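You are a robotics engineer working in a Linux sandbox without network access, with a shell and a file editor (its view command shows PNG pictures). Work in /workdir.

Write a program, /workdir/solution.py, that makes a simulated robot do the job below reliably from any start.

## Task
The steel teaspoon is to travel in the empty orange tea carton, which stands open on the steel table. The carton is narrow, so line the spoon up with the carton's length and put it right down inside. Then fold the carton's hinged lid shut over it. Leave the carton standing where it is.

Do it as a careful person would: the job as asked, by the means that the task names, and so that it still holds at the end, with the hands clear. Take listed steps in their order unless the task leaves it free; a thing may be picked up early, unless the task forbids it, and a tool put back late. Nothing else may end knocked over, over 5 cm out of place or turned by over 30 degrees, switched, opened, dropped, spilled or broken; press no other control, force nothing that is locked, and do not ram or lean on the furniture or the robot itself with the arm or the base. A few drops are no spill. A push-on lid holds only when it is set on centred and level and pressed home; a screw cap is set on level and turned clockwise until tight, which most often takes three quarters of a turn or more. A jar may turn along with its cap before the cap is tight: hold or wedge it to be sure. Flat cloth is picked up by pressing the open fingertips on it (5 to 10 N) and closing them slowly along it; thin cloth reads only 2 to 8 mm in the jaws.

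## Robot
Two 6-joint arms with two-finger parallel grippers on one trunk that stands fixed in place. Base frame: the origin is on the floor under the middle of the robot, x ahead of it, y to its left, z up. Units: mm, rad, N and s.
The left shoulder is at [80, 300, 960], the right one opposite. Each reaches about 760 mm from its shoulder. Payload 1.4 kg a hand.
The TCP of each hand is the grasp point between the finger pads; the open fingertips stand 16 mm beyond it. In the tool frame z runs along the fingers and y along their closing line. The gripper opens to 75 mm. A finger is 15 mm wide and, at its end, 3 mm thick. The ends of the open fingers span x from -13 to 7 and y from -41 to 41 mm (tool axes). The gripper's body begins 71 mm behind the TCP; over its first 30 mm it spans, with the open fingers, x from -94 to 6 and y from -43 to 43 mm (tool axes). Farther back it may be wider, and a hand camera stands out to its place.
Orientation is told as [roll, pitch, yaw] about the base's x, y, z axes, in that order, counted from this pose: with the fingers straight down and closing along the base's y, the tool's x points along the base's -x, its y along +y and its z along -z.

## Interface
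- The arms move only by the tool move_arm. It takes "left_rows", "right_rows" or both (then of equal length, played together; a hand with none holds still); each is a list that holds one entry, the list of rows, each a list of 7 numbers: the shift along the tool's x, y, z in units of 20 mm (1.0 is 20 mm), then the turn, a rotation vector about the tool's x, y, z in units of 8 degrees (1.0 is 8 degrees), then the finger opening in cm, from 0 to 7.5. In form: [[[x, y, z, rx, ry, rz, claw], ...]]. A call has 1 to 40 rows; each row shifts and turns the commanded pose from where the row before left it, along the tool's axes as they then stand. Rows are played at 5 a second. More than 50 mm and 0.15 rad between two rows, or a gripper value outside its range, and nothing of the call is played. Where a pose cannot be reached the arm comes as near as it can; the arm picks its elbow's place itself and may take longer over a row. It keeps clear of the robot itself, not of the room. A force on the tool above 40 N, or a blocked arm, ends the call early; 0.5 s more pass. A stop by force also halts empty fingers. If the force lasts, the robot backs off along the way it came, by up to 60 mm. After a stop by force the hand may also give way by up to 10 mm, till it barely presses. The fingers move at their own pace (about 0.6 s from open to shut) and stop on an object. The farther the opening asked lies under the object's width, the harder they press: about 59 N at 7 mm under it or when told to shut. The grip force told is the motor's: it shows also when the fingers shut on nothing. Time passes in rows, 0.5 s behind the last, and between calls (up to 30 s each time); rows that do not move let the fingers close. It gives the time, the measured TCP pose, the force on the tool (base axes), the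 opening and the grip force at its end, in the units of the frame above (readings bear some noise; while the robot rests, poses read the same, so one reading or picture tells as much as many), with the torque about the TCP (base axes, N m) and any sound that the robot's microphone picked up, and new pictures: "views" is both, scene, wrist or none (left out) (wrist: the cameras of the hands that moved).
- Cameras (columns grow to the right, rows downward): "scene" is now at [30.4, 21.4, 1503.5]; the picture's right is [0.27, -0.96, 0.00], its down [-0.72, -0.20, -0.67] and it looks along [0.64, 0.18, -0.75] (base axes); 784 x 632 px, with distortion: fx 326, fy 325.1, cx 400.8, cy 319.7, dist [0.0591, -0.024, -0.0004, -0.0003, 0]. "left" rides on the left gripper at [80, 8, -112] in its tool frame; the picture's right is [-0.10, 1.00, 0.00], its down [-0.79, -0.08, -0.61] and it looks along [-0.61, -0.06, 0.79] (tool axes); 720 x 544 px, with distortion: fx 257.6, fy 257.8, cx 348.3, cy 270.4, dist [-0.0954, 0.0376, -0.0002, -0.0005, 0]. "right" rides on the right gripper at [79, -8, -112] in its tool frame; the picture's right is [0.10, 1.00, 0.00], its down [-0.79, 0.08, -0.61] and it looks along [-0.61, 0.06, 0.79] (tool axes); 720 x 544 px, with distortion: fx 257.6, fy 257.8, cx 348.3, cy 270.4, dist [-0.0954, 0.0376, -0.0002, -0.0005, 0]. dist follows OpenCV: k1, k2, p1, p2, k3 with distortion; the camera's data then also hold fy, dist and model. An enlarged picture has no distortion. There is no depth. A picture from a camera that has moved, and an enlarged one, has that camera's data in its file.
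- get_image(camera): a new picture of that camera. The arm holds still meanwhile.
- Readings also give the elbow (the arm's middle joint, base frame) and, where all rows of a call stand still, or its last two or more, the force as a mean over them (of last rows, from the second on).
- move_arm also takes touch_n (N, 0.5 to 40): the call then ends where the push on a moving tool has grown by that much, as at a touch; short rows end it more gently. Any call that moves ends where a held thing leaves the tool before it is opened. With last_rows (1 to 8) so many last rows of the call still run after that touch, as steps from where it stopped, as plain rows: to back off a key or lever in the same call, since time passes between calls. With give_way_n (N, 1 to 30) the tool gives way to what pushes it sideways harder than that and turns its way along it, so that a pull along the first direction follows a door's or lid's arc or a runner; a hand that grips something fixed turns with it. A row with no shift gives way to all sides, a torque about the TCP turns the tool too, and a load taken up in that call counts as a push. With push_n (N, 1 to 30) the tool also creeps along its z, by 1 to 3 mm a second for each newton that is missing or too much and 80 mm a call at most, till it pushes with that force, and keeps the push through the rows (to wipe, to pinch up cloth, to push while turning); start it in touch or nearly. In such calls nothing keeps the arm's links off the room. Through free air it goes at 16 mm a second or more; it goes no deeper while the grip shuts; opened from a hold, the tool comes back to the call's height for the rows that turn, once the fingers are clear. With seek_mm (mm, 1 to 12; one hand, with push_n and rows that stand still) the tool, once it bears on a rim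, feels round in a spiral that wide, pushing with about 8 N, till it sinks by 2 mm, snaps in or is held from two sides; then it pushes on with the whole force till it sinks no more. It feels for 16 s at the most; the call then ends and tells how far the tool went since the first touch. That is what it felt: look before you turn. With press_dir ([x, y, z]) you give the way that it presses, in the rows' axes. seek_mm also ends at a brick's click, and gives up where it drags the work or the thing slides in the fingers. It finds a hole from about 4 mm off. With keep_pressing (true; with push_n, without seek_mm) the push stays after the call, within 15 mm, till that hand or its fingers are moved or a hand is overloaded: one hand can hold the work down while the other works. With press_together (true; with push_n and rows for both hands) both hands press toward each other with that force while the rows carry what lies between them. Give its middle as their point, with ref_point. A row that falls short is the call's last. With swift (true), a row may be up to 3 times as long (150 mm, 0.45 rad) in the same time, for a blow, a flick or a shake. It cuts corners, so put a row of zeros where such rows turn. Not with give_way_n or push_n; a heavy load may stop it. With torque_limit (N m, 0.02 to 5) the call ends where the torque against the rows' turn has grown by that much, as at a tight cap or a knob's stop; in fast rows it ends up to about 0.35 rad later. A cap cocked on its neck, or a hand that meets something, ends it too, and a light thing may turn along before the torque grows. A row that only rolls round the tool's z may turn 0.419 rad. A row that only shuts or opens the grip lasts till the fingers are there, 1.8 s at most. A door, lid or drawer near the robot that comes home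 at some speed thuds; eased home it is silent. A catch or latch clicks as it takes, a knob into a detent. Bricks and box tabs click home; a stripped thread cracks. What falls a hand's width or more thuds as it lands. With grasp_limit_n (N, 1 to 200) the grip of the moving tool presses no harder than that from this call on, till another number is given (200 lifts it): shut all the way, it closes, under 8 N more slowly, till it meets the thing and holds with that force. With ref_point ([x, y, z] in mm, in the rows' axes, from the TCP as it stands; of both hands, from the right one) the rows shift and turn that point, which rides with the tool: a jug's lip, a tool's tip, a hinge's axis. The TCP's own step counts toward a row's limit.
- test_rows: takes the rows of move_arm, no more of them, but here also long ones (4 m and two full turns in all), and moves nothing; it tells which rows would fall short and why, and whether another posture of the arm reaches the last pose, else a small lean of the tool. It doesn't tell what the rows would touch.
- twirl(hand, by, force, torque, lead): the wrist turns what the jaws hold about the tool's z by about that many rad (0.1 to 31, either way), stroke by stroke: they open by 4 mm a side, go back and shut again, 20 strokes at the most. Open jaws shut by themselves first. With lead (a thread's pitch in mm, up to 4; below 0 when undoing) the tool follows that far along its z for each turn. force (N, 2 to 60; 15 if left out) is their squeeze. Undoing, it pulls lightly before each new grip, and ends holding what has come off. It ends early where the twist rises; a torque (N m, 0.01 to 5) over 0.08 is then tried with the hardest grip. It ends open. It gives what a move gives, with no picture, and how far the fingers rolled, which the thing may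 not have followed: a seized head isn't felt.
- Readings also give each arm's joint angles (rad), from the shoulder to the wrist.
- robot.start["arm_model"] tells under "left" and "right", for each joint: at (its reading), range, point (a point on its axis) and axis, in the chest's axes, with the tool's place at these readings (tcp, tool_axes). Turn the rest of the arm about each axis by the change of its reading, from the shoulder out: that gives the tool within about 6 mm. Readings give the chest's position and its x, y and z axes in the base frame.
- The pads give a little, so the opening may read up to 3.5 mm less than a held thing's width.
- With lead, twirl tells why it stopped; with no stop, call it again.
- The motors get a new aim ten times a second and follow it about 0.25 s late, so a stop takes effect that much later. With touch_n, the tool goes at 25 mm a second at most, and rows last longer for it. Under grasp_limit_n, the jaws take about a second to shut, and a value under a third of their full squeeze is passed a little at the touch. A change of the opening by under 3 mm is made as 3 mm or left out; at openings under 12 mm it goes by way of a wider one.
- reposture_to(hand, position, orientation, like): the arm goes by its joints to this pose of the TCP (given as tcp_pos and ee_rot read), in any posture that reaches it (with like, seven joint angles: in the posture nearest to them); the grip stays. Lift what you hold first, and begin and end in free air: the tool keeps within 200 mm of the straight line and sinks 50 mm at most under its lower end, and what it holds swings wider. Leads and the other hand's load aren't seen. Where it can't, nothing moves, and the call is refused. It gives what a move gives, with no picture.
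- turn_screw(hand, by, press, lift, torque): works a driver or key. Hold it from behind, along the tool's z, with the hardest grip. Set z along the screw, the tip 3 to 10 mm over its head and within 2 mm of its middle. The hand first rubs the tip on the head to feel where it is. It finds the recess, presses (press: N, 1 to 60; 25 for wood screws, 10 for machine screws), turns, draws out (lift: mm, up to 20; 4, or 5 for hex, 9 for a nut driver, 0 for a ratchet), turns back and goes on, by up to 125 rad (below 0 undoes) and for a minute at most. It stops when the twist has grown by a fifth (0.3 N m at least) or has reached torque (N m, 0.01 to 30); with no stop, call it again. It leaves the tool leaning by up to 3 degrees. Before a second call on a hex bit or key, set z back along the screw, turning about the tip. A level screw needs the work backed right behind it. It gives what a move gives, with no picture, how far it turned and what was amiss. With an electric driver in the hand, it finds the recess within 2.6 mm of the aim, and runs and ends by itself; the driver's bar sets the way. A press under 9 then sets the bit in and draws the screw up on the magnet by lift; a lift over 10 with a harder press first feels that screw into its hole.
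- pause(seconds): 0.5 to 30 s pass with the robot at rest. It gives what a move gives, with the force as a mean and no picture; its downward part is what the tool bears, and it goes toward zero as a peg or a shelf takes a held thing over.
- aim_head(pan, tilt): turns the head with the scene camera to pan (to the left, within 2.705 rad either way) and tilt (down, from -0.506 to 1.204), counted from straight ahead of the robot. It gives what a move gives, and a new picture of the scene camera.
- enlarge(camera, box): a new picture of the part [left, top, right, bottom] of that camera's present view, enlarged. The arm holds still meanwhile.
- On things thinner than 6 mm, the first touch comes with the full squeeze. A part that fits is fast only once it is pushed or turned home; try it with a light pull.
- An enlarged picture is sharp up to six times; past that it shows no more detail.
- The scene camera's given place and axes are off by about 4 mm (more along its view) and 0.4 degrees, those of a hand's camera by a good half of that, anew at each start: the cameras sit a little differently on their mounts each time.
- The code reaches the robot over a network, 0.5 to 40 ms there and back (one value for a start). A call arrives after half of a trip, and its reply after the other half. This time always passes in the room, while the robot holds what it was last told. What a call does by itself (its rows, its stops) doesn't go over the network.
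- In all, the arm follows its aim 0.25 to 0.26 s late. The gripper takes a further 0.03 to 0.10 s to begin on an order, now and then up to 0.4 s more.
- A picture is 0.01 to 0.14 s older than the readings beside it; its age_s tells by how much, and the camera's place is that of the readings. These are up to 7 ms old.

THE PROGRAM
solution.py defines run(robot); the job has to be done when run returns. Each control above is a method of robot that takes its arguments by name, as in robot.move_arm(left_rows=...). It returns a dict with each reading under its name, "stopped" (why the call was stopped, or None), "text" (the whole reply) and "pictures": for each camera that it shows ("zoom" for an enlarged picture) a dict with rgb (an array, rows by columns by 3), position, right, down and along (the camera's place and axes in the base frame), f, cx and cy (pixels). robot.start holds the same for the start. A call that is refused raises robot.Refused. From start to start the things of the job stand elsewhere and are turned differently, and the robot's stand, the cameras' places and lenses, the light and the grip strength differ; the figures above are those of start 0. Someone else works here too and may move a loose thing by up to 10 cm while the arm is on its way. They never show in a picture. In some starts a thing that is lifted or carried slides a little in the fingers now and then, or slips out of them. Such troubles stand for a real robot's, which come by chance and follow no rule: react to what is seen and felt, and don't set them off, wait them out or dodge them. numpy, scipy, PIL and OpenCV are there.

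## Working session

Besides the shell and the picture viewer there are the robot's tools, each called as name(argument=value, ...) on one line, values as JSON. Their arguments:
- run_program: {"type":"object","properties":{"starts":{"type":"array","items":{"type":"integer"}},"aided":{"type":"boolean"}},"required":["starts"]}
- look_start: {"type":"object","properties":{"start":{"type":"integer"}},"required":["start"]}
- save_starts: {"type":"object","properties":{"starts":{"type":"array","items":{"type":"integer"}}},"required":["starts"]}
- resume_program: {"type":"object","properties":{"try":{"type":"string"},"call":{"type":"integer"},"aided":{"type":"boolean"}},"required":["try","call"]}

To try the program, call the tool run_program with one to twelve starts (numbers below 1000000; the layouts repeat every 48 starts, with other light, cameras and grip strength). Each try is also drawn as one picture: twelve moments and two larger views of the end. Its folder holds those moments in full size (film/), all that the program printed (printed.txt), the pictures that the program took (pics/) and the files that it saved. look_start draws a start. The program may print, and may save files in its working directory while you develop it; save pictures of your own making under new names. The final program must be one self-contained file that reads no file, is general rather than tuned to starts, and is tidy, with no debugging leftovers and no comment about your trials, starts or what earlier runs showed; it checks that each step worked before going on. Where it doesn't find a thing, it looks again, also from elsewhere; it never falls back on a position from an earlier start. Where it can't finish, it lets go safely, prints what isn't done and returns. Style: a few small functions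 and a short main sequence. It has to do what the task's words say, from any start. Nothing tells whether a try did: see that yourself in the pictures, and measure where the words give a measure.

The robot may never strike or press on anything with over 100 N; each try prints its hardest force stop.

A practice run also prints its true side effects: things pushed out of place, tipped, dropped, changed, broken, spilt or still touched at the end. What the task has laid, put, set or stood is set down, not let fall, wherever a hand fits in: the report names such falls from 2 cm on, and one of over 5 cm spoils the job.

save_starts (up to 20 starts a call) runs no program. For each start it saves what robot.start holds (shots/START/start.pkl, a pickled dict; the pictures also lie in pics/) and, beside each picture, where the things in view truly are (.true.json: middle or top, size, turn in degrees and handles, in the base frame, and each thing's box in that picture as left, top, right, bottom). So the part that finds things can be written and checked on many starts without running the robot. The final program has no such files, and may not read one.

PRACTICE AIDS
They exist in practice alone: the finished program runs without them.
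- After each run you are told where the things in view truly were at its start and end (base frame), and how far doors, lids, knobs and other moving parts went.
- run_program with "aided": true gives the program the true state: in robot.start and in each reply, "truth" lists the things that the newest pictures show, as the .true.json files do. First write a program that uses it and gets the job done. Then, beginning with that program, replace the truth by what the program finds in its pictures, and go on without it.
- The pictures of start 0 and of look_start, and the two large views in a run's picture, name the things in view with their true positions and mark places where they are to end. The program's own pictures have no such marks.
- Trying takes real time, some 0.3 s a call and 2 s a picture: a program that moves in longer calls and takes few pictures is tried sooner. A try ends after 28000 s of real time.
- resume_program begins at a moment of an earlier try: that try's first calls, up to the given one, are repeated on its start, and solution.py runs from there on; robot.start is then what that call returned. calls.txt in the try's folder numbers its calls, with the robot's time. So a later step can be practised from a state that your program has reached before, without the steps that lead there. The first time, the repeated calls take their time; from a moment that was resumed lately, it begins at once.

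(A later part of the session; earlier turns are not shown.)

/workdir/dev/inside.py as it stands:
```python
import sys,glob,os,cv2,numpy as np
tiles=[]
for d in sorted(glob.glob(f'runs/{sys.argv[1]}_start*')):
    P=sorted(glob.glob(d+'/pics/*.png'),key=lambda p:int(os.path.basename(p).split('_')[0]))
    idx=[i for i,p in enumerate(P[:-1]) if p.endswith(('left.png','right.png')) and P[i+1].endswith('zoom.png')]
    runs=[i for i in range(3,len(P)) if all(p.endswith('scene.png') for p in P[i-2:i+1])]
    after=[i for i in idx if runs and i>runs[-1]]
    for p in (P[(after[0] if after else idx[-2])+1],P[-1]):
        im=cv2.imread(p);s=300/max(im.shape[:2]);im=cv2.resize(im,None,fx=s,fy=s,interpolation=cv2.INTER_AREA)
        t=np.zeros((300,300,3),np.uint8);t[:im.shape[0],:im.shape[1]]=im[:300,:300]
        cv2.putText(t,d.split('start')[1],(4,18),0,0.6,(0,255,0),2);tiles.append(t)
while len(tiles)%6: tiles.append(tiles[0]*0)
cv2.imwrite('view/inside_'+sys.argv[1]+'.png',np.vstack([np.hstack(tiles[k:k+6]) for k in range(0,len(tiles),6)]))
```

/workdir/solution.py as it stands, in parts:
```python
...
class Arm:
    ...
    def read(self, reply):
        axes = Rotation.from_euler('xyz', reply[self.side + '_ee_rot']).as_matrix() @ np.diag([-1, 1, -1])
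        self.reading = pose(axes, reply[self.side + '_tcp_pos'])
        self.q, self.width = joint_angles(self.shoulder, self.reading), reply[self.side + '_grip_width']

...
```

View /workdir/view/a.png

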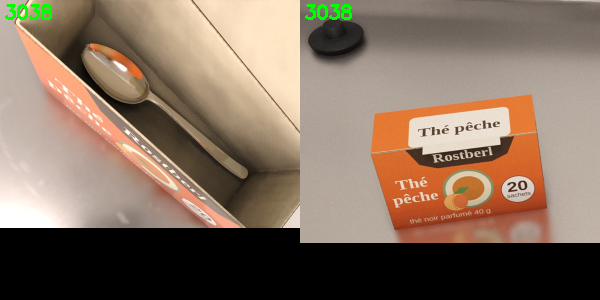

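run_program(starts=[3040,3041,3042,3043,3044,3046,3047,3048,3050,3052,3053,3054])

```text
start 3040: the program ran to its end; ended at 276 s after 163 calls; force stops 0; side effects: none; picture: runs/055_start3040/film.png
truly, at the start (base frame, mm): teaspoon middle [619.0, -24.0, 911.0], turned 81.0 degrees; tea box middle [490.0, 32.0, 954.0], turned -172.0 degrees; tea box lid middle [494.0, -5.0, 1036.0], turned to 105.0 degrees (shut 0.0, open 105.0); red jar lid middle [598.0, 338.0, 907.0], turned -90.0 degrees
truly, at the end (base frame, mm): teaspoon middle [493.0, 29.0, 915.0], turned -178.0 degrees; tea box middle [492.0, 32.0, 954.0], turned -172.0 degrees; tea box lid middle [491.0, 35.0, 1005.0], turned to -0.0 degrees (shut 0.0, open 105.0); red jar lid middle [598.0, 338.0, 907.0], turned -90.0 degrees
truly, parts that move: tea box lid turns from 0 (shut) to 105 (open) degrees: 105 at the start, -0 to 105 on the way, -0 at the end; can opener crank turns from 0 (shut) to 360 (open) degrees: 0 at the start, 0 to 0 on the way, 0 at the end

start 3041: the program ran to its end; ended at 292 s after 180 calls; force stops 0; side effects: none; picture: runs/055_start3041/film.png
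truly, at the start (base frame, mm): teaspoon middle [580.0, -127.0, 911.0], turned 28.0 degrees; tea box middle [761.0, 46.0, 954.0], turned 151.0 degrees; tea box lid middle [742.0, 14.0, 1036.0], turned to 105.0 degrees (shut 0.0, open 105.0); can opener head middle [245.0, 593.0, 917.0], slid to -0.0 (shut 0.0, open 100.0); red jar lid middle [668.0, 350.0, 907.0], turned -90.0 degrees
truly, at the end (base frame, mm): tea box middle [764.0, 45.0, 954.0], turned 151.0 degrees; tea box lid middle [765.0, 47.0, 1005.0], turned to -0.0 degrees (shut 0.0, open 105.0); can opener crank middle [153.0, 593.0, 1017.0], turned to 0.0 degrees (shut 0.0, open 360.0); can opener head middle [245.0, 593.0, 917.0], slid to -0.0 (shut 0.0, open 100.0); red jar lid middle [668.0, 350.0, 907.0], turned -90.0 degrees
truly, parts that move: tea box lid turns from 0 (shut) to 105 (open) degrees: 105 at the start, -0 to 105 on the way, -0 at the end; can opener head slides from 0 (shut) to 100 (open) mm: -0 at the start, -0 to -0 on the way, -0 at the end; can opener crank turns from 0 (shut) to 360 (open) degrees: 0 at the start, 0 to 0 on the way, 0 at the end; silver drive wheel turns from 0 (shut) to 360 (open) degrees: 0 at the start, 0 to 0 on the way, 0 at the end
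Setback: the spoon was not caught.

start 3042: the program ran to its end; ended at 285 s after 178 calls; force stops 0; side effects: none; picture: runs/055_start3042/film.png
truly, at the start (base frame, mm): teaspoon middle [492.0, 1.0, 911.0], turned -48.0 degrees; tea box middle [416.0, 179.0, 954.0], turned -55.0 degrees; tea box lid middle [447.0, 200.0, 1036.0], turned to 105.0 degrees (shut 0.0, open 105.0); can opener head middle [245.0, 643.0, 917.0], slid to -0.0 (shut 0.0, open 100.0); can opener crank middle [153.0, 643.0, 1017.0], turned to 0.0 degrees (shut 0.0, open 360.0)
truly, at the end (base frame, mm): tea box middle [416.0, 179.0, 954.0], turned -55.0 degrees; tea box lid middle [414.0, 177.0, 1005.0], turned to -0.0 degrees (shut 0.0, open 105.0); red jar lid middle [548.0, 505.0, 907.0], turned -90.0 degrees; can opener crank middle [153.0, 643.0, 1017.0], turned to 0.0 degrees (shut 0.0, open 360.0); can opener head middle [245.0, 643.0, 917.0], slid to -0.0 (shut 0.0, open 100.0)
truly, parts that move: tea box lid turns from 0 (shut) to 105 (open) degrees: 105 at the start, -0 to 105 on the way, -0 at the end; can opener head slides from 0 (shut) to 100 (open) mm: -0 at the start, -0 to -0 on the way, -0 at the end; can opener crank turns from 0 (shut) to 360 (open) degrees: 0 at the start, 0 to 0 on the way, 0 at the end; silver drive wheel turns from 0 (shut) to 360 (open) degrees: 0 at the start, 0 to 0 on the way, 0 at the end
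Setback: the spoon was not caught.
Setback: the spoon was not caught.

start 3043: the program ran to its end; ended at 198 s after 126 calls; force stops 0; side effects: none; picture: runs/055_start3043/film.png
truly, at the start (base frame, mm): teaspoon middle [474.0, -210.0, 911.0], turned -124.0 degrees; tea box middle [573.0, 195.0, 954.0], turned -154.0 degrees; tea box lid middle [589.0, 161.0, 1036.0], turned to 105.0 degrees (shut 0.0, open 105.0); red jar lid middle [592.0, 400.0, 907.0], turned -90.0 degrees; can opener head middle [245.0, 643.0, 917.0], slid to -0.0 (shut 0.0, open 100.0)
truly, at the end (base frame, mm): tea box middle [580.0, 198.0, 954.0], turned -154.0 degrees; tea box lid middle [578.0, 200.0, 1005.0], turned to -0.0 degrees (shut 0.0, open 105.0); red jar lid middle [592.0, 400.0, 907.0], turned -90.0 degrees; can opener head middle [245.0, 643.0, 917.0], slid to -0.0 (shut 0.0, open 100.0)
truly, parts that move: tea box lid turns from 0 (shut) to 105 (open) degrees: 105 at the start, -0 to 105 on the way, -0 at the end; can opener head slides from 0 (shut) to 100 (open) mm: -0 at the start, -0 to -0 on the way, -0 at the end; silver drive wheel turns from 0 (shut) to 360 (open) degrees: 0 at the start, 0 to 0 on the way, 0 at the end; can opener crank turns from 0 (shut) to 360 (open) degrees: 0 at the start, 0 to 0 on the way, 0 at the end

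start 3044: the program ran to its end; ended at 190 s after 124 calls; force stops 0; side effects: none; picture: runs/055_start3044/film.png
truly, at the start (base frame, mm): teaspoon middle [456.0, -234.0, 911.0], turned 57.0 degrees; tea box middle [531.0, -30.0, 954.0], turned -7.0 degrees; tea box lid middle [536.0, 7.0, 1036.0], turned to 105.0 degrees (shut 0.0, open 105.0); red jar lid middle [548.0, 339.0, 907.0], turned -90.0 degrees; can opener head middle [245.0, 643.0, 917.0], slid to -0.0 (shut 0.0, open 100.0)
truly, at the end (base frame, mm): tea box middle [532.0, -30.0, 954.0], turned -7.0 degrees; tea box lid middle [533.0, -33.0, 1005.0], turned to -0.0 degrees (shut 0.0, open 105.0); red jar lid middle [548.0, 339.0, 907.0], turned -90.0 degrees
truly, parts that move: tea box lid turns from 0 (shut) to 105 (open) degrees: 105 at the start, -0 to 105 on the way, -0 at the end; can opener head slides from 0 (shut) to 100 (open) mm: -0 at the start, -0 to -0 on the way, -0 at the end; can opener crank turns from 0 (shut) to 360 (open) degrees: 0 at the start, 0 to 0 on the way, 0 at the end

start 3046: the program ran to its end; ended at 305 s after 194 calls; force stops 0; side effects: none; picture: runs/055_start3046/film.png
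truly, at the start (base frame, mm): teaspoon middle [686.0, -66.0, 911.0], turned -103.0 degrees; tea box middle [573.0, 191.0, 954.0], turned -57.0 degrees; tea box lid middle [604.0, 211.0, 1036.0], turned to 105.0 degrees (shut 0.0, open 105.0); red jar lid middle [598.0, 407.0, 907.0], turned -90.0 degrees
truly, at the end (base frame, mm): tea box middle [617.0, 224.0, 954.0], turned -59.0 degrees; tea box lid middle [615.0, 222.0, 1005.0], turned to -0.0 degrees (shut 0.0, open 105.0); red jar lid middle [598.0, 407.0, 907.0], turned -90.0 degrees
truly, parts that move: tea box lid turns from 0 (shut) to 105 (open) degrees: 105 at the start, -0 to 105 on the way, -0 at the end; can opener crank turns from 0 (shut) to 360 (open) degrees: 0 at the start, 0 to 0 on the way, 0 at the end
Setback: the carton has been moved.

start 3047: the program ran to its end; ended at 200 s after 126 calls; force stops 0; side effects: none; picture: runs/055_start3047/film.png
truly, at the start (base frame, mm): teaspoon middle [498.0, -189.0, 911.0], turned -40.0 degrees; tea box middle [581.0, 154.0, 954.0], turned -143.0 degrees; tea box lid middle [603.0, 124.0, 1036.0], turned to 105.0 degrees (shut 0.0, open 105.0); red jar lid middle [506.0, 400.0, 907.0], turned -90.0 degrees; can opener head middle [345.0, 643.0, 917.0], slid to -0.0 (shut 0.0, open 100.0)
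truly, at the end (base frame, mm): teaspoon middle [583.0, 161.0, 915.0], turned -132.0 degrees; tea box middle [582.0, 155.0, 954.0], turned -144.0 degrees; tea box lid middle [580.0, 157.0, 1005.0], turned to -0.0 degrees (shut 0.0, open 105.0); red jar lid middle [506.0, 400.0, 907.0], turned -90.0 degrees; can opener crank middle [253.0, 643.0, 1017.0], turned to 0.0 degrees (shut 0.0, open 360.0); can opener head middle [345.0, 643.0, 917.0], slid to -0.0 (shut 0.0, open 100.0)
truly, parts that move: tea box lid turns from 0 (shut) to 105 (open) degrees: 105 at the start, 0 to 105 on the way, -0 at the end; can opener head slides from 0 (shut) to 100 (open) mm: -0 at the start, -0 to -0 on the way, -0 at the end; can opener crank turns from 0 (shut) to 360 (open) degrees: 0 at the start, 0 to 0 on the way, 0 at the end; silver drive wheel turns from 0 (shut) to 360 (open) degrees: 0 at the start, 0 to 0 on the way, 0 at the end

start 3048: the program ran to its end; ended at 273 s after 180 calls; force stops 0; side effects: none; picture: runs/055_start3048/film.png
truly, at the start (base frame, mm): teaspoon middle [673.0, -21.0, 911.0], turned -179.0 degrees; tea box middle [514.0, 42.0, 954.0], turned 127.0 degrees; tea box lid middle [484.0, 20.0, 1036.0], turned to 105.0 degrees (shut 0.0, open 105.0); red jar lid middle [648.0, 361.0, 907.0], turned -90.0 degrees; can opener head middle [345.0, 643.0, 917.0], slid to -0.0 (shut 0.0, open 100.0)
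truly, at the end (base frame, mm): teaspoon middle [488.0, -39.0, 915.0], turned 106.0 degrees; tea box middle [488.0, -34.0, 954.0], turned 120.0 degrees; tea box lid middle [491.0, -32.0, 1005.0], turned to -0.0 degrees (shut 0.0, open 105.0); red jar lid middle [648.0, 361.0, 907.0], turned -90.0 degrees; can opener head middle [345.0, 643.0, 917.0], slid to -0.0 (shut 0.0, open 100.0)
truly, parts that move: tea box lid turns from 0 (shut) to 105 (open) degrees: 105 at the start, -0 to 105 on the way, -0 at the end; can opener head slides from 0 (shut) to 100 (open) mm: -0 at the start, -0 to -0 on the way, -0 at the end; can opener crank turns from 0 (shut) to 360 (open) degrees: 0 at the start, 0 to 0 on the way, 0 at the end; silver drive wheel turns from 0 (shut) to 360 (open) degrees: 0 at the start, 0 to 0 on the way, 0 at the end
Setback: the carton has been moved.

start 3050: the program ran to its end; ended at 239 s after 151 calls; force stops 0; side effects: none; picture: runs/055_start3050/film.png
truly, at the start (base frame, mm): teaspoon middle [437.0, -188.0, 911.0], turned 144.0 degrees; tea box middle [472.0, 83.0, 954.0], turned -60.0 degrees; tea box lid middle [505.0, 101.0, 1036.0], turned to 105.0 degrees (shut 0.0, open 105.0); red jar lid middle [548.0, 282.0, 907.0], turned -90.0 degrees; can opener head middle [245.0, 643.0, 917.0], slid to -0.0 (shut 0.0, open 100.0)
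truly, at the end (base frame, mm): teaspoon middle [477.0, 90.0, 915.0], turned -71.0 degrees; tea box middle [472.0, 83.0, 954.0], turned -60.0 degrees; tea box lid middle [470.0, 81.0, 1005.0], turned to -0.0 degrees (shut 0.0, open 105.0); red jar lid middle [548.0, 282.0, 907.0], turned -90.0 degrees; silver drive wheel middle [270.0, 643.0, 953.0], turned to 0.0 degrees (shut 0.0, open 360.0); can opener head middle [245.0, 643.0, 917.0], slid to -0.0 (shut 0.0, open 100.0)
truly, parts that move: tea box lid turns from 0 (shut) to 105 (open) degrees: 105 at the start, -0 to 105 on the way, -0 at the end; can opener head slides from 0 (shut) to 100 (open) mm: -0 at the start, -0 to -0 on the way, -0 at the end; silver drive wheel turns from 0 (shut) to 360 (open) degrees: 0 at the start, 0 to 0 on the way, 0 at the end; can opener crank turns from 0 (shut) to 360 (open) degrees: 0 at the start, 0 to 0 on the way, 0 at the end
Setback: the spoon was not caught.

start 3052: the program ran to its end; ended at 288 s after 178 calls; force stops 0; side effects: none; picture: runs/055_start3052/film.png
truly, at the start (base frame, mm): teaspoon middle [541.0, -221.0, 911.0], turned -33.0 degrees; tea box middle [635.0, 66.0, 954.0], turned -44.0 degrees; tea box lid middle [661.0, 92.0, 1036.0], turned to 105.0 degrees (shut 0.0, open 105.0); red jar lid middle [548.0, 306.0, 907.0], turned -90.0 degrees; dish soap bottle middle [595.0, -730.0, 1029.0], turned -78.0 degrees
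truly, at the end (base frame, mm): tea box middle [636.0, 65.0, 954.0], turned -44.0 degrees; tea box lid middle [634.0, 63.0, 1005.0], turned to -0.0 degrees (shut 0.0, open 105.0); red jar lid middle [548.0, 306.0, 907.0], turned -90.0 degrees
truly, parts that move: tea box lid turns from 0 (shut) to 105 (open) degrees: 105 at the start, -0 to 105 on the way, -0 at the end; tap lever turns from 0 (shut) to 42 (open) degrees: 0 at the start, 0 to 0 on the way, 0 at the end; tap temperature knob turns from 0 (shut) to 90 (open) degrees: -0 at the start, -0 to -0 on the way, -0 at the end; tap spout turns from 0 (shut) to 140 (open) degrees: 0 at the start, 0 to 0 on the way, 0 at the end
Setback: the spoon was not caught.

start 3053: the program ran to its end; ended at 236 s after 148 calls; force stops 0; side effects: none; picture: runs/055_start3053/film.png
truly, at the start (base frame, mm): teaspoon middle [612.0, -287.0, 911.0], turned 25.0 degrees; tea box middle [509.0, -86.0, 954.0], turned -104.0 degrees; tea box lid middle [545.0, -95.0, 1036.0], turned to 105.0 degrees (shut 0.0, open 105.0); red jar lid middle [598.0, 263.0, 907.0], turned -90.0 degrees
truly, at the end (base frame, mm): teaspoon middle [514.0, -90.0, 915.0], turned 70.0 degrees; tea box middle [509.0, -86.0, 954.0], turned -104.0 degrees; tea box lid middle [506.0, -86.0, 1005.0], turned to -0.0 degrees (shut 0.0, open 105.0); red jar lid middle [598.0, 263.0, 907.0], turned -90.0 degrees
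truly, parts that move: tea box lid turns from 0 (shut) to 105 (open) degrees: 105 at the start, -0 to 105 on the way, -0 at the end; can opener crank turns from 0 (shut) to 360 (open) degrees: 0 at the start, 0 to 0 on the way, 0 at the end; can opener head slides from 0 (shut) to 100 (open) mm: -0 at the start, -0 to -0 on the way, -0 at the end; tap lever turns from 0 (shut) to 42 (open) degrees: 0 at the start, 0 to 0 on the way, 0 at the end; tap spout turns from 0 (shut) to 140 (open) degrees: 0 at the start, 0 to 0 on the way, 0 at the end; tap temperature knob turns from 0 (shut) to 90 (open) degrees: -0 at the start, -0 to -0 on the way, -0 at the end
Setback: the spoon slipped.

start 3054: the program ran to its end; ended at 574 s after 357 calls; force stops 0; side effects: none; picture: runs/055_start3054/film.png
truly, at the start (base frame, mm): teaspoon middle [502.0, -272.0, 911.0], turned 83.0 degrees; tea box middle [520.0, 41.0, 954.0], turned 67.0 degrees; tea box lid middle [486.0, 56.0, 1036.0], turned to 105.0 degrees (shut 0.0, open 105.0); red jar lid middle [598.0, 306.0, 907.0], turned -90.0 degrees; can opener head middle [295.0, 643.0, 917.0], slid to -0.0 (shut 0.0, open 100.0)
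truly, at the end (base frame, mm): tea box middle [520.0, 42.0, 954.0], turned 67.0 degrees; tea box lid middle [523.0, 41.0, 1005.0], turned to -0.0 degrees (shut 0.0, open 105.0); red jar lid middle [598.0, 306.0, 907.0], turned -90.0 degrees; can opener head middle [295.0, 643.0, 917.0], slid to -0.0 (shut 0.0, open 100.0)
truly, parts that move: tea box lid turns from 0 (shut) to 105 (open) degrees: 105 at the start, -0 to 105 on the way, -0 at the end; can opener head slides from 0 (shut) to 100 (open) mm: -0 at the start, -0 to -0 on the way, -0 at the end; can opener crank turns from 0 (shut) to 360 (open) degrees: 0 at the start, 0 to 0 on the way, 0 at the end; tap lever turns from 0 (shut) to 42 (open) degrees: 0 at the start, 0 to 0 on the way, 0 at the end; tap spout turns from 0 (shut) to 140 (open) degrees: 0 at the start, 0 to 0 on the way, 0 at the end; tap temperature knob turns from 0 (shut) to 90 (open) degrees: -0 at the start, -0 to -0 on the way, -0 at the end; silver drive wheel turns from 0 (shut) to 360 (open) degrees: 0 at the start, 0 to 0 on the way, 0 at the end
Setback: the spoon slipped.
Setback: the spoon slipped.
Setback: the spoon slipped.
Setback: the spoon slipped.
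```

```bash
cd /workdir; python dev/inside.py 055
```

```text
(no output)
```

View /workdir/view/inside_055.png

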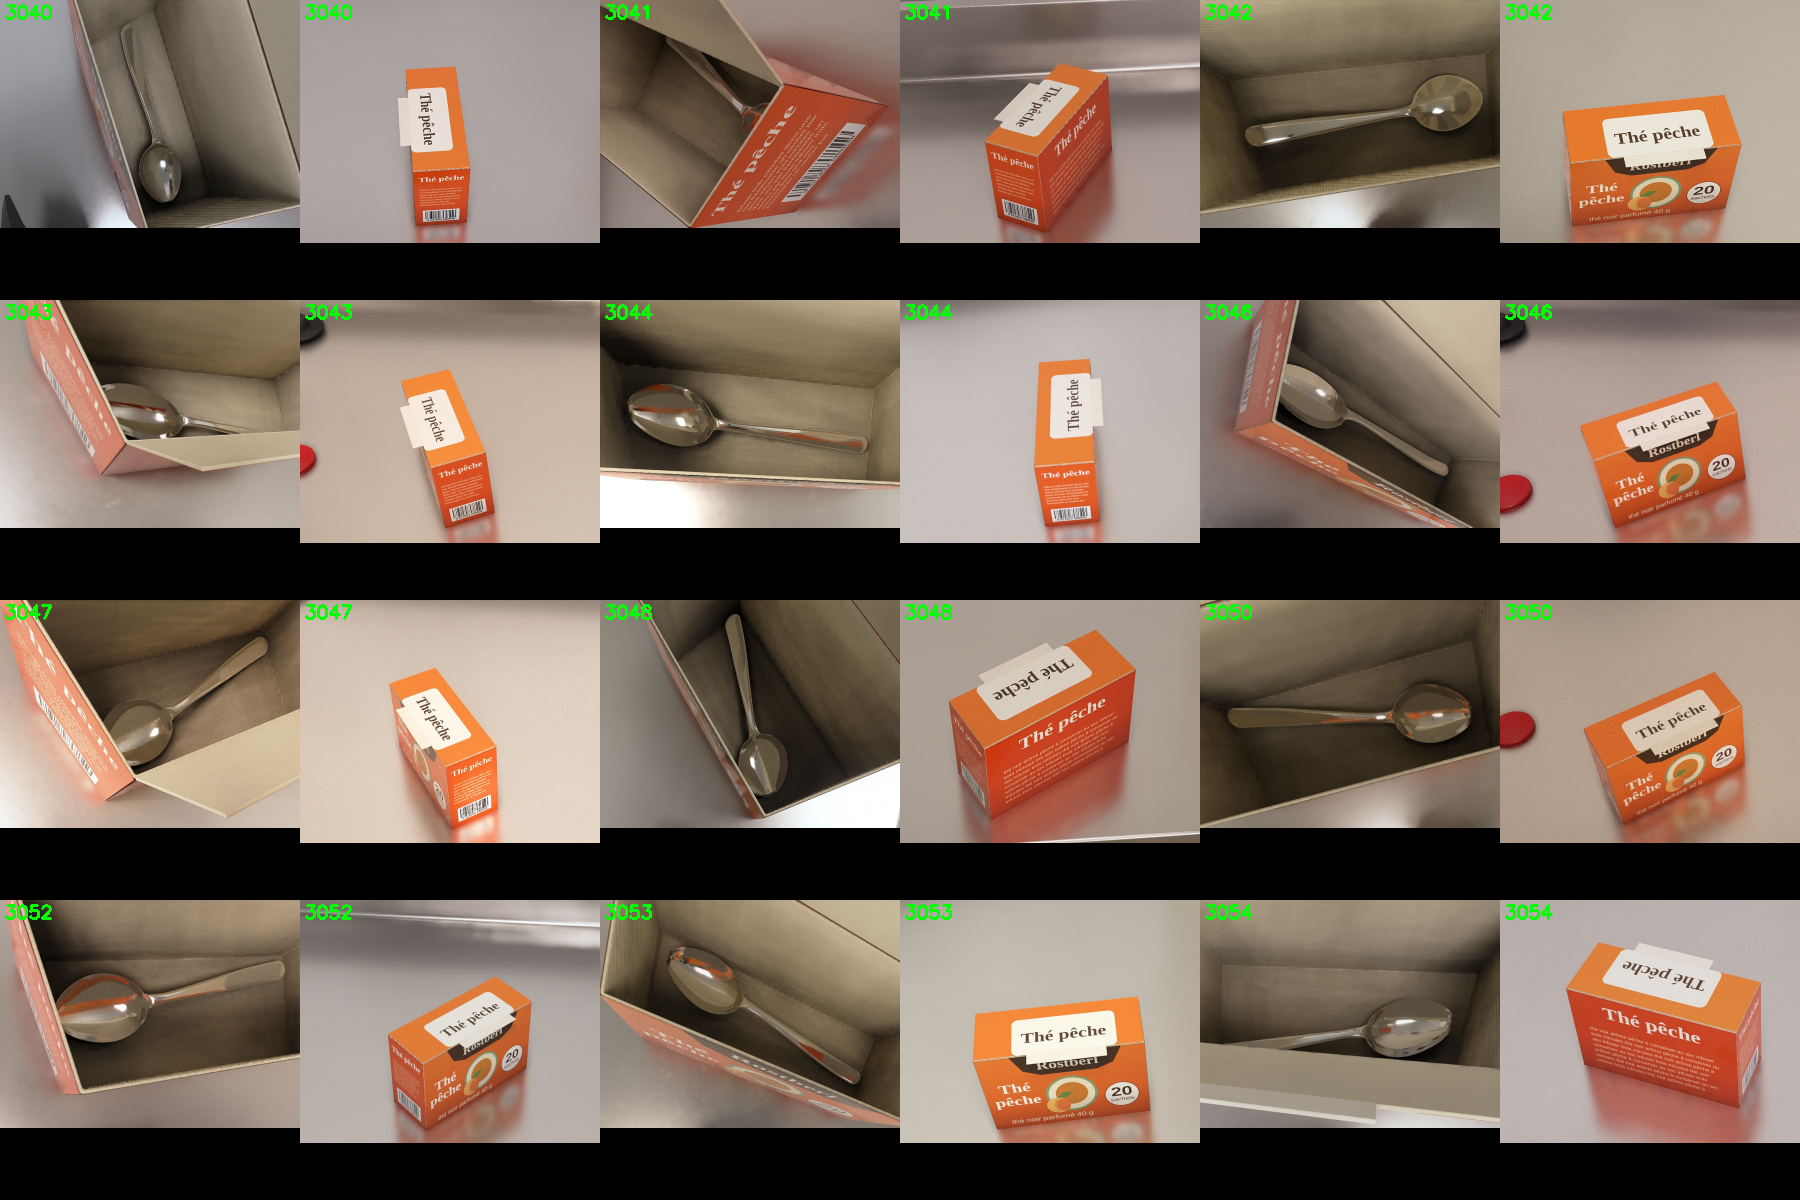

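run_program(starts=[3055,3057,3058,3060,3061,3062,3063,3064,3067,3068,3069,3071])

```text
start 3055: the program ran to its end; ended at 197 s after 127 calls; force stops 0; side effects: none; picture: runs/056_start3055/film.png
truly, at the start (base frame, mm): teaspoon middle [369.0, -157.0, 911.0], turned -170.0 degrees; tea box middle [555.0, 160.0, 954.0], turned -128.0 degrees; tea box lid middle [584.0, 137.0, 1036.0], turned to 105.0 degrees (shut 0.0, open 105.0); red jar lid middle [419.0, 450.0, 907.0], turned -90.0 degrees; can opener head middle [245.0, 693.0, 917.0], slid to -0.0 (shut 0.0, open 100.0)
truly, at the end (base frame, mm): teaspoon middle [564.0, 159.0, 915.0], turned -139.0 degrees; tea box middle [556.0, 161.0, 954.0], turned -128.0 degrees; tea box lid middle [554.0, 163.0, 1005.0], turned to -0.0 degrees (shut 0.0, open 105.0); red jar lid middle [419.0, 450.0, 907.0], turned -90.0 degrees
truly, parts that move: tea box lid turns from 0 (shut) to 105 (open) degrees: 105 at the start, -0 to 105 on the way, -0 at the end; can opener head slides from 0 (shut) to 100 (open) mm: -0 at the start, -0 to -0 on the way, -0 at the end

start 3057: the program ran to its end; ended at 244 s after 164 calls; force stops 0; side effects: none; picture: runs/056_start3057/film.png
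truly, at the start (base frame, mm): teaspoon middle [631.0, -124.0, 911.0], turned 116.0 degrees; tea box middle [581.0, 59.0, 954.0], turned 14.0 degrees; tea box lid middle [572.0, 95.0, 1036.0], turned to 105.0 degrees (shut 0.0, open 105.0); can opener head middle [245.0, 643.0, 917.0], slid to -0.0 (shut 0.0, open 100.0); red jar lid middle [679.0, 400.0, 907.0], turned -90.0 degrees; dish brush middle [465.0, -590.0, 733.0], turned -87.0 degrees
truly, at the end (base frame, mm): tea box middle [582.0, 60.0, 954.0], turned 14.0 degrees; tea box lid middle [583.0, 57.0, 1005.0], turned to -0.0 degrees (shut 0.0, open 105.0)
truly, parts that move: tea box lid turns from 0 (shut) to 105 (open) degrees: 105 at the start, -0 to 105 on the way, -0 at the end; can opener head slides from 0 (shut) to 100 (open) mm: -0 at the start, -0 to -0 on the way, -0 at the end; can opener crank turns from 0 (shut) to 360 (open) degrees: 0 at the start, 0 to 0 on the way, 0 at the end; tap lever turns from 0 (shut) to 42 (open) degrees: 0 at the start, 0 to 0 on the way, 0 at the end

start 3058: the program ran to its end; ended at 190 s after 129 calls; force stops 0; side effects: none; picture: runs/056_start3058/film.png
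truly, at the start (base frame, mm): teaspoon middle [434.0, -212.0, 911.0], turned -166.0 degrees; tea box middle [584.0, -26.0, 954.0], turned 52.0 degrees; tea box lid middle [555.0, -3.0, 1036.0], turned to 105.0 degrees (shut 0.0, open 105.0); red jar lid middle [548.0, 199.0, 907.0], turned -90.0 degrees; can opener head middle [245.0, 593.0, 917.0], slid to -0.0 (shut 0.0, open 100.0)
truly, at the end (base frame, mm): tea box middle [585.0, -25.0, 954.0], turned 52.0 degrees; tea box lid middle [587.0, -26.0, 1005.0], turned to -0.0 degrees (shut 0.0, open 105.0); red jar lid middle [548.0, 199.0, 907.0], turned -90.0 degrees; can opener crank middle [153.0, 593.0, 1017.0], turned to 0.0 degrees (shut 0.0, open 360.0); can opener head middle [245.0, 593.0, 917.0], slid to -0.0 (shut 0.0, open 100.0)
truly, parts that move: tea box lid turns from 0 (shut) to 105 (open) degrees: 105 at the start, -0 to 105 on the way, -0 at the end; can opener head slides from 0 (shut) to 100 (open) mm: -0 at the start, -0 to -0 on the way, -0 at the end; can opener crank turns from 0 (shut) to 360 (open) degrees: 0 at the start, 0 to 0 on the way, 0 at the end; silver drive wheel turns from 0 (shut) to 360 (open) degrees: 0 at the start, 0 to 0 on the way, 0 at the end

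start 3060: the program ran to its end; ended at 236 s after 149 calls; force stops 0; side effects: none; picture: runs/056_start3060/film.png
truly, at the start (base frame, mm): teaspoon middle [526.0, -222.0, 911.0], turned -132.0 degrees; tea box middle [532.0, 120.0, 954.0], turned -60.0 degrees; tea box lid middle [564.0, 138.0, 1036.0], turned to 105.0 degrees (shut 0.0, open 105.0); red jar lid middle [548.0, 334.0, 907.0], turned -90.0 degrees; dish brush middle [465.0, -540.0, 733.0], turned -87.0 degrees; can opener head middle [245.0, 693.0, 917.0], slid to -0.0 (shut 0.0, open 100.0)
truly, at the end (base frame, mm): tea box middle [531.0, 122.0, 954.0], turned -60.0 degrees; tea box lid middle [529.0, 120.0, 1005.0], turned to -0.0 degrees (shut 0.0, open 105.0); red jar lid middle [548.0, 334.0, 907.0], turned -90.0 degrees
truly, parts that move: tea box lid turns from 0 (shut) to 105 (open) degrees: 105 at the start, -0 to 105 on the way, -0 at the end; can opener head slides from 0 (shut) to 100 (open) mm: -0 at the start, -0 to -0 on the way, -0 at the end; tap lever turns from 0 (shut) to 42 (open) degrees: 0 at the start, 0 to 0 on the way, 0 at the end; tap temperature knob turns from 0 (shut) to 90 (open) degrees: -0 at the start, -0 to -0 on the way, -0 at the end; tap spout turns from 0 (shut) to 140 (open) degrees: 0 at the start, 0 to 0 on the way, 0 at the end
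Setback: the spoon was not caught.

start 3061: the program ran to its end; ended at 271 s after 168 calls; force stops 0; side effects: none; picture: runs/056_start3061/film.png
truly, at the start (base frame, mm): teaspoon middle [666.0, -126.0, 911.0], turned 9.0 degrees; tea box middle [622.0, 86.0, 954.0], turned -5.0 degrees; tea box lid middle [626.0, 123.0, 1036.0], turned to 105.0 degrees (shut 0.0, open 105.0); can opener head middle [295.0, 593.0, 917.0], slid to -0.0 (shut 0.0, open 100.0); red jar lid middle [718.0, 350.0, 907.0], turned -90.0 degrees
truly, at the end (base frame, mm): tea box middle [624.0, 86.0, 954.0], turned -5.0 degrees; tea box lid middle [624.0, 83.0, 1005.0], turned to -0.0 degrees (shut 0.0, open 105.0); can opener head middle [295.0, 593.0, 917.0], slid to -0.0 (shut 0.0, open 100.0)
truly, parts that move: tea box lid turns from 0 (shut) to 105 (open) degrees: 105 at the start, -0 to 105 on the way, -0 at the end; can opener head slides from 0 (shut) to 100 (open) mm: -0 at the start, -0 to -0 on the way, -0 at the end; silver drive wheel turns from 0 (shut) to 360 (open) degrees: 0 at the start, 0 to 0 on the way, 0 at the end; can opener crank turns from 0 (shut) to 360 (open) degrees: 0 at the start, 0 to 0 on the way, 0 at the end
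Setback: the spoon is not where it was.

start 3062: the program ran to its end; ended at 249 s after 158 calls; force stops 0; side effects: none; picture: runs/056_start3062/film.png
truly, at the start (base frame, mm): teaspoon middle [580.0, -2.0, 911.0], turned -16.0 degrees; tea box middle [477.0, 327.0, 954.0], turned 132.0 degrees; tea box lid middle [449.0, 303.0, 1036.0], turned to 105.0 degrees (shut 0.0, open 105.0); red jar lid middle [548.0, 599.0, 907.0], turned -90.0 degrees; can opener head middle [245.0, 693.0, 917.0], slid to -0.0 (shut 0.0, open 100.0); can opener crank middle [153.0, 693.0, 1017.0], turned to 0.0 degrees (shut 0.0, open 360.0)
truly, at the end (base frame, mm): tea box middle [478.0, 326.0, 954.0], turned 132.0 degrees; tea box lid middle [480.0, 328.0, 1005.0], turned to -0.0 degrees (shut 0.0, open 105.0)
truly, parts that move: tea box lid turns from 0 (shut) to 105 (open) degrees: 105 at the start, -0 to 105 on the way, -0 at the end; can opener head slides from 0 (shut) to 100 (open) mm: -0 at the start, -0 to -0 on the way, -0 at the end; can opener crank turns from 0 (shut) to 360 (open) degrees: 0 at the start, 0 to 0 on the way, 0 at the end; silver drive wheel turns from 0 (shut) to 360 (open) degrees: 0 at the start, 0 to 0 on the way, 0 at the end

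start 3063: the program ran to its end; ended at 387 s after 230 calls; force stops 0; side effects: none; picture: runs/056_start3063/film.png
truly, at the start (base frame, mm): teaspoon middle [770.0, -133.0, 911.0], turned 23.0 degrees; tea box middle [635.0, 43.0, 954.0], turned -83.0 degrees; tea box lid middle [672.0, 47.0, 1036.0], turned to 105.0 degrees (shut 0.0, open 105.0); silver drive wheel middle [270.0, 543.0, 953.0], turned to 0.0 degrees (shut 0.0, open 360.0); can opener head middle [245.0, 543.0, 917.0], slid to -0.0 (shut 0.0, open 100.0)
truly, at the end (base frame, mm): tea box middle [635.0, 40.0, 954.0], turned -83.0 degrees; tea box lid middle [632.0, 39.0, 1005.0], turned to -0.0 degrees (shut 0.0, open 105.0)
truly, parts that move: tea box lid turns from 0 (shut) to 105 (open) degrees: 105 at the start, -0 to 105 on the way, -0 at the end; silver drive wheel turns from 0 (shut) to 360 (open) degrees: 0 at the start, 0 to 0 on the way, 0 at the end; can opener head slides from 0 (shut) to 100 (open) mm: -0 at the start, -0 to -0 on the way, -0 at the end
Setback: the spoon slipped.
Setback: the spoon was not caught.

start 3064: the program ran to its end; ended at 414 s after 245 calls; force stops 0; side effects: none; picture: runs/056_start3064/film.png
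truly, at the start (base frame, mm): teaspoon middle [437.0, -48.0, 911.0], turned 63.0 degrees; tea box middle [496.0, 222.0, 954.0], turned -165.0 degrees; tea box lid middle [505.0, 186.0, 1036.0], turned to 105.0 degrees (shut 0.0, open 105.0); can opener head middle [245.0, 593.0, 917.0], slid to -0.0 (shut 0.0, open 100.0)
truly, at the end (base frame, mm): teaspoon middle [500.0, 218.0, 915.0], turned -171.0 degrees; tea box middle [497.0, 222.0, 954.0], turned -165.0 degrees; tea box lid middle [496.0, 225.0, 1005.0], turned to -0.0 degrees (shut 0.0, open 105.0); can opener crank middle [153.0, 593.0, 1017.0], turned to 0.0 degrees (shut 0.0, open 360.0); can opener head middle [245.0, 593.0, 917.0], slid to -0.0 (shut 0.0, open 100.0); red jar lid middle [548.0, 511.0, 907.0], turned -90.0 degrees
truly, parts that move: tea box lid turns from 0 (shut) to 105 (open) degrees: 105 at the start, -0 to 105 on the way, -0 at the end; can opener head slides from 0 (shut) to 100 (open) mm: -0 at the start, -0 to -0 on the way, -0 at the end; can opener crank turns from 0 (shut) to 360 (open) degrees: 0 at the start, 0 to 0 on the way, 0 at the end; silver drive wheel turns from 0 (shut) to 360 (open) degrees: 0 at the start, 0 to 0 on the way, 0 at the end
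Setback: the spoon is not where it was.
Setback: the spoon slipped.
Setback: the spoon slipped.

start 3067: the program ran to its end; ended at 295 s after 193 calls; force stops 0; side effects: none; picture: runs/056_start3067/film.png
truly, at the start (base frame, mm): teaspoon middle [531.0, -185.0, 911.0], turned 151.0 degrees; tea box middle [496.0, 11.0, 954.0], turned -17.0 degrees; tea box lid middle [507.0, 47.0, 1036.0], turned to 105.0 degrees (shut 0.0, open 105.0); red jar lid middle [456.0, 400.0, 907.0], turned -90.0 degrees; can opener head middle [245.0, 643.0, 917.0], slid to -0.0 (shut 0.0, open 100.0)
truly, at the end (base frame, mm): tea box middle [496.0, 11.0, 954.0], turned -17.0 degrees; tea box lid middle [496.0, 8.0, 1005.0], turned to -0.0 degrees (shut 0.0, open 105.0); red jar lid middle [456.0, 400.0, 907.0], turned -90.0 degrees
truly, parts that move: tea box lid turns from 0 (shut) to 105 (open) degrees: 105 at the start, -0 to 105 on the way, -0 at the end; can opener head slides from 0 (shut) to 100 (open) mm: -0 at the start, -0 to -0 on the way, -0 at the end; silver drive wheel turns from 0 (shut) to 360 (open) degrees: 0 at the start, 0 to 0 on the way, 0 at the end; can opener crank turns from 0 (shut) to 360 (open) degrees: 0 at the start, 0 to 0 on the way, 0 at the end; tap lever turns from 0 (shut) to 42 (open) degrees: 0 at the start, 0 to 0 on the way, 0 at the end; tap spout turns from 0 (shut) to 140 (open) degrees: 0 at the start, 0 to 0 on the way, 0 at the end; tap temperature knob turns from 0 (shut) to 90 (open) degrees: -0 at the start, -0 to -0 on the way, -0 at the end
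Setback: the spoon slipped.

start 3068: the program ran to its end; ended at 254 s after 163 calls; force stops 0; side effects: none; picture: runs/056_start3068/film.png
truly, at the start (base frame, mm): teaspoon middle [592.0, -198.0, 911.0], turned -105.0 degrees; tea box middle [555.0, 51.0, 954.0], turned 177.0 degrees; tea box lid middle [552.0, 14.0, 1036.0], turned to 105.0 degrees (shut 0.0, open 105.0); can opener head middle [295.0, 593.0, 917.0], slid to -0.0 (shut 0.0, open 100.0); red jar lid middle [598.0, 287.0, 907.0], turned -90.0 degrees
truly, at the end (base frame, mm): teaspoon middle [560.0, 52.0, 915.0], turned -180.0 degrees; tea box middle [558.0, 51.0, 954.0], turned 176.0 degrees; tea box lid middle [557.0, 54.0, 1005.0], turned to -0.0 degrees (shut 0.0, open 105.0); can opener crank middle [203.0, 593.0, 1017.0], turned to 0.0 degrees (shut 0.0, open 360.0); can opener head middle [295.0, 593.0, 917.0], slid to -0.0 (shut 0.0, open 100.0); red jar lid middle [598.0, 287.0, 907.0], turned -90.0 degrees
truly, parts that move: tea box lid turns from 0 (shut) to 105 (open) degrees: 105 at the start, -0 to 105 on the way, -0 at the end; can opener head slides from 0 (shut) to 100 (open) mm: -0 at the start, -0 to -0 on the way, -0 at the end; can opener crank turns from 0 (shut) to 360 (open) degrees: 0 at the start, 0 to 0 on the way, 0 at the end; silver drive wheel turns from 0 (shut) to 360 (open) degrees: 0 at the start, 0 to 0 on the way, 0 at the end

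start 3069: the program ran to its end; ended at 208 s after 133 calls; force stops 0; side effects: none; picture: runs/056_start3069/film.png
truly, at the start (base frame, mm): teaspoon middle [514.0, -61.0, 911.0], turned -108.0 degrees; tea box middle [610.0, 122.0, 954.0], turned -94.0 degrees; tea box lid middle [647.0, 119.0, 1036.0], turned to 105.0 degrees (shut 0.0, open 105.0); red jar lid middle [581.0, 450.0, 907.0], turned -90.0 degrees; can opener head middle [395.0, 693.0, 917.0], slid to -0.0 (shut 0.0, open 100.0); can opener crank middle [303.0, 693.0, 1017.0], turned to 0.0 degrees (shut 0.0, open 360.0)
truly, at the end (base frame, mm): teaspoon middle [620.0, 127.0, 915.0], turned -105.0 degrees; tea box middle [611.0, 125.0, 954.0], turned -94.0 degrees; tea box lid middle [608.0, 125.0, 1005.0], turned to -0.0 degrees (shut 0.0, open 105.0); red jar lid middle [581.0, 450.0, 907.0], turned -90.0 degrees; can opener crank middle [303.0, 693.0, 1017.0], turned to 0.0 degrees (shut 0.0, open 360.0)
truly, parts that move: tea box lid turns from 0 (shut) to 105 (open) degrees: 105 at the start, -0 to 105 on the way, -0 at the end; can opener head slides from 0 (shut) to 100 (open) mm: -0 at the start, -0 to -0 on the way, -0 at the end; can opener crank turns from 0 (shut) to 360 (open) degrees: 0 at the start, 0 to 0 on the way, 0 at the end
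Setback: the right hand met nothing where it should have.

start 3071: the program ran to its end; ended at 284 s after 163 calls; force stops 0; side effects: none; picture: runs/056_start3071/film.png
truly, at the start (base frame, mm): teaspoon middle [689.0, -105.0, 911.0], turned -115.0 degrees; tea box middle [644.0, 63.0, 954.0], turned -97.0 degrees; tea box lid middle [681.0, 58.0, 1036.0], turned to 105.0 degrees (shut 0.0, open 105.0); can opener head middle [295.0, 643.0, 917.0], slid to -0.0 (shut 0.0, open 100.0); red jar lid middle [740.0, 400.0, 907.0], turned -90.0 degrees
truly, at the end (base frame, mm): teaspoon middle [653.0, 61.0, 915.0], turned 91.0 degrees; tea box middle [643.0, 65.0, 954.0], turned -97.0 degrees; tea box lid middle [640.0, 65.0, 1005.0], turned to -0.0 degrees (shut 0.0, open 105.0); can opener head middle [295.0, 643.0, 917.0], slid to -0.0 (shut 0.0, open 100.0)
truly, parts that move: tea box lid turns from 0 (shut) to 105 (open) degrees: 105 at the start, -0 to 105 on the way, -0 at the end; can opener head slides from 0 (shut) to 100 (open) mm: -0 at the start, -0 to -0 on the way, -0 at the end; can opener crank turns from 0 (shut) to 360 (open) degrees: 0 at the start, 0 to 0 on the way, 0 at the end; silver drive wheel turns from 0 (shut) to 360 (open) degrees: 0 at the start, 0 to 0 on the way, 0 at the end; silver roller arm slides from 0 (shut) to 3 (open) mm: -0 at the start, -0 to -0 on the way, -0 at the end; silver roller turns from 0 (shut) to 360 (open) degrees: 0 at the start, 0 to 0 on the way, 0 at the end
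```

```bash
cd /workdir; python dev/inside.py 056; cmp solution.py dev/solution_v52.py && echo same; grep -n "open(\|truth\|# dev\|log(\|note_\|import os\|pickle" solution.py; python - <<'EOF'
import glob,collections
C=collections.Counter();T=collections.defaultdict(set);n=0;clean=0
for d in sorted(glob.glob('runs/05[2456]_start*')):
    n+=1;L=[l.strip() for l in open(d+'/printed.txt') if l.strip()]
    clean+=not L
    for l in L: C[l]+=1;T[l].add(d[-4:])
    assert open(d+'/solution.py').read()==open('solution.py').read()
print(n,'clean',clean)
for k,v in C.most_common(): print(v,len(T[k]),k,sorted(T[k]))
EOF
tail -22 runs/056_start3069/calls.txt
```

```text
same
261:    light = np.log(blur(pic['rgb'], 0.8) + 25)
415:    light = np.log(pic['rgb'].mean(2) + 25)
48 clean 23
22 9 Setback: the spoon slipped. ['3025', '3028', '3032', '3053', '3054', '3063', '3064', '3065', '3067']
10 8 Setback: the spoon was not caught. ['3030', '3041', '3042', '3050', '3052', '3060', '3063', '3065']
5 5 Setback: the spoon is not where it was. ['3024', '3025', '3059', '3061', '3064']
4 4 Setback: the carton has been moved. ['3026', '3029', '3046', '3048']
2 2 Setback: the spoon is not held by its edges. ['3045', '3066']
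1 1 Setback: the right hand met nothing where it should have. ['3069']
112 183.6 s move_arm
113 183.6 s enlarge
114 185.1 s move_arm
115 186.4 s move_arm
116 187.7 s move_arm
117 189.1 s move_arm
118 190.6 s move_arm
119 191.5 s move_arm
120 192.4 s move_arm
121 193.4 s move_arm
122 194.3 s move_arm
123 195.3 s move_arm
124 196.2 s move_arm
125 197.1 s move_arm
126 198.1 s move_arm
127 199.0 s move_arm
128 199.9 s move_arm
129 200.9 s move_arm
130 203.2 s move_arm
131 208.1 s move_arm
132 208.2 s get_image
133 208.2 s enlarge
```

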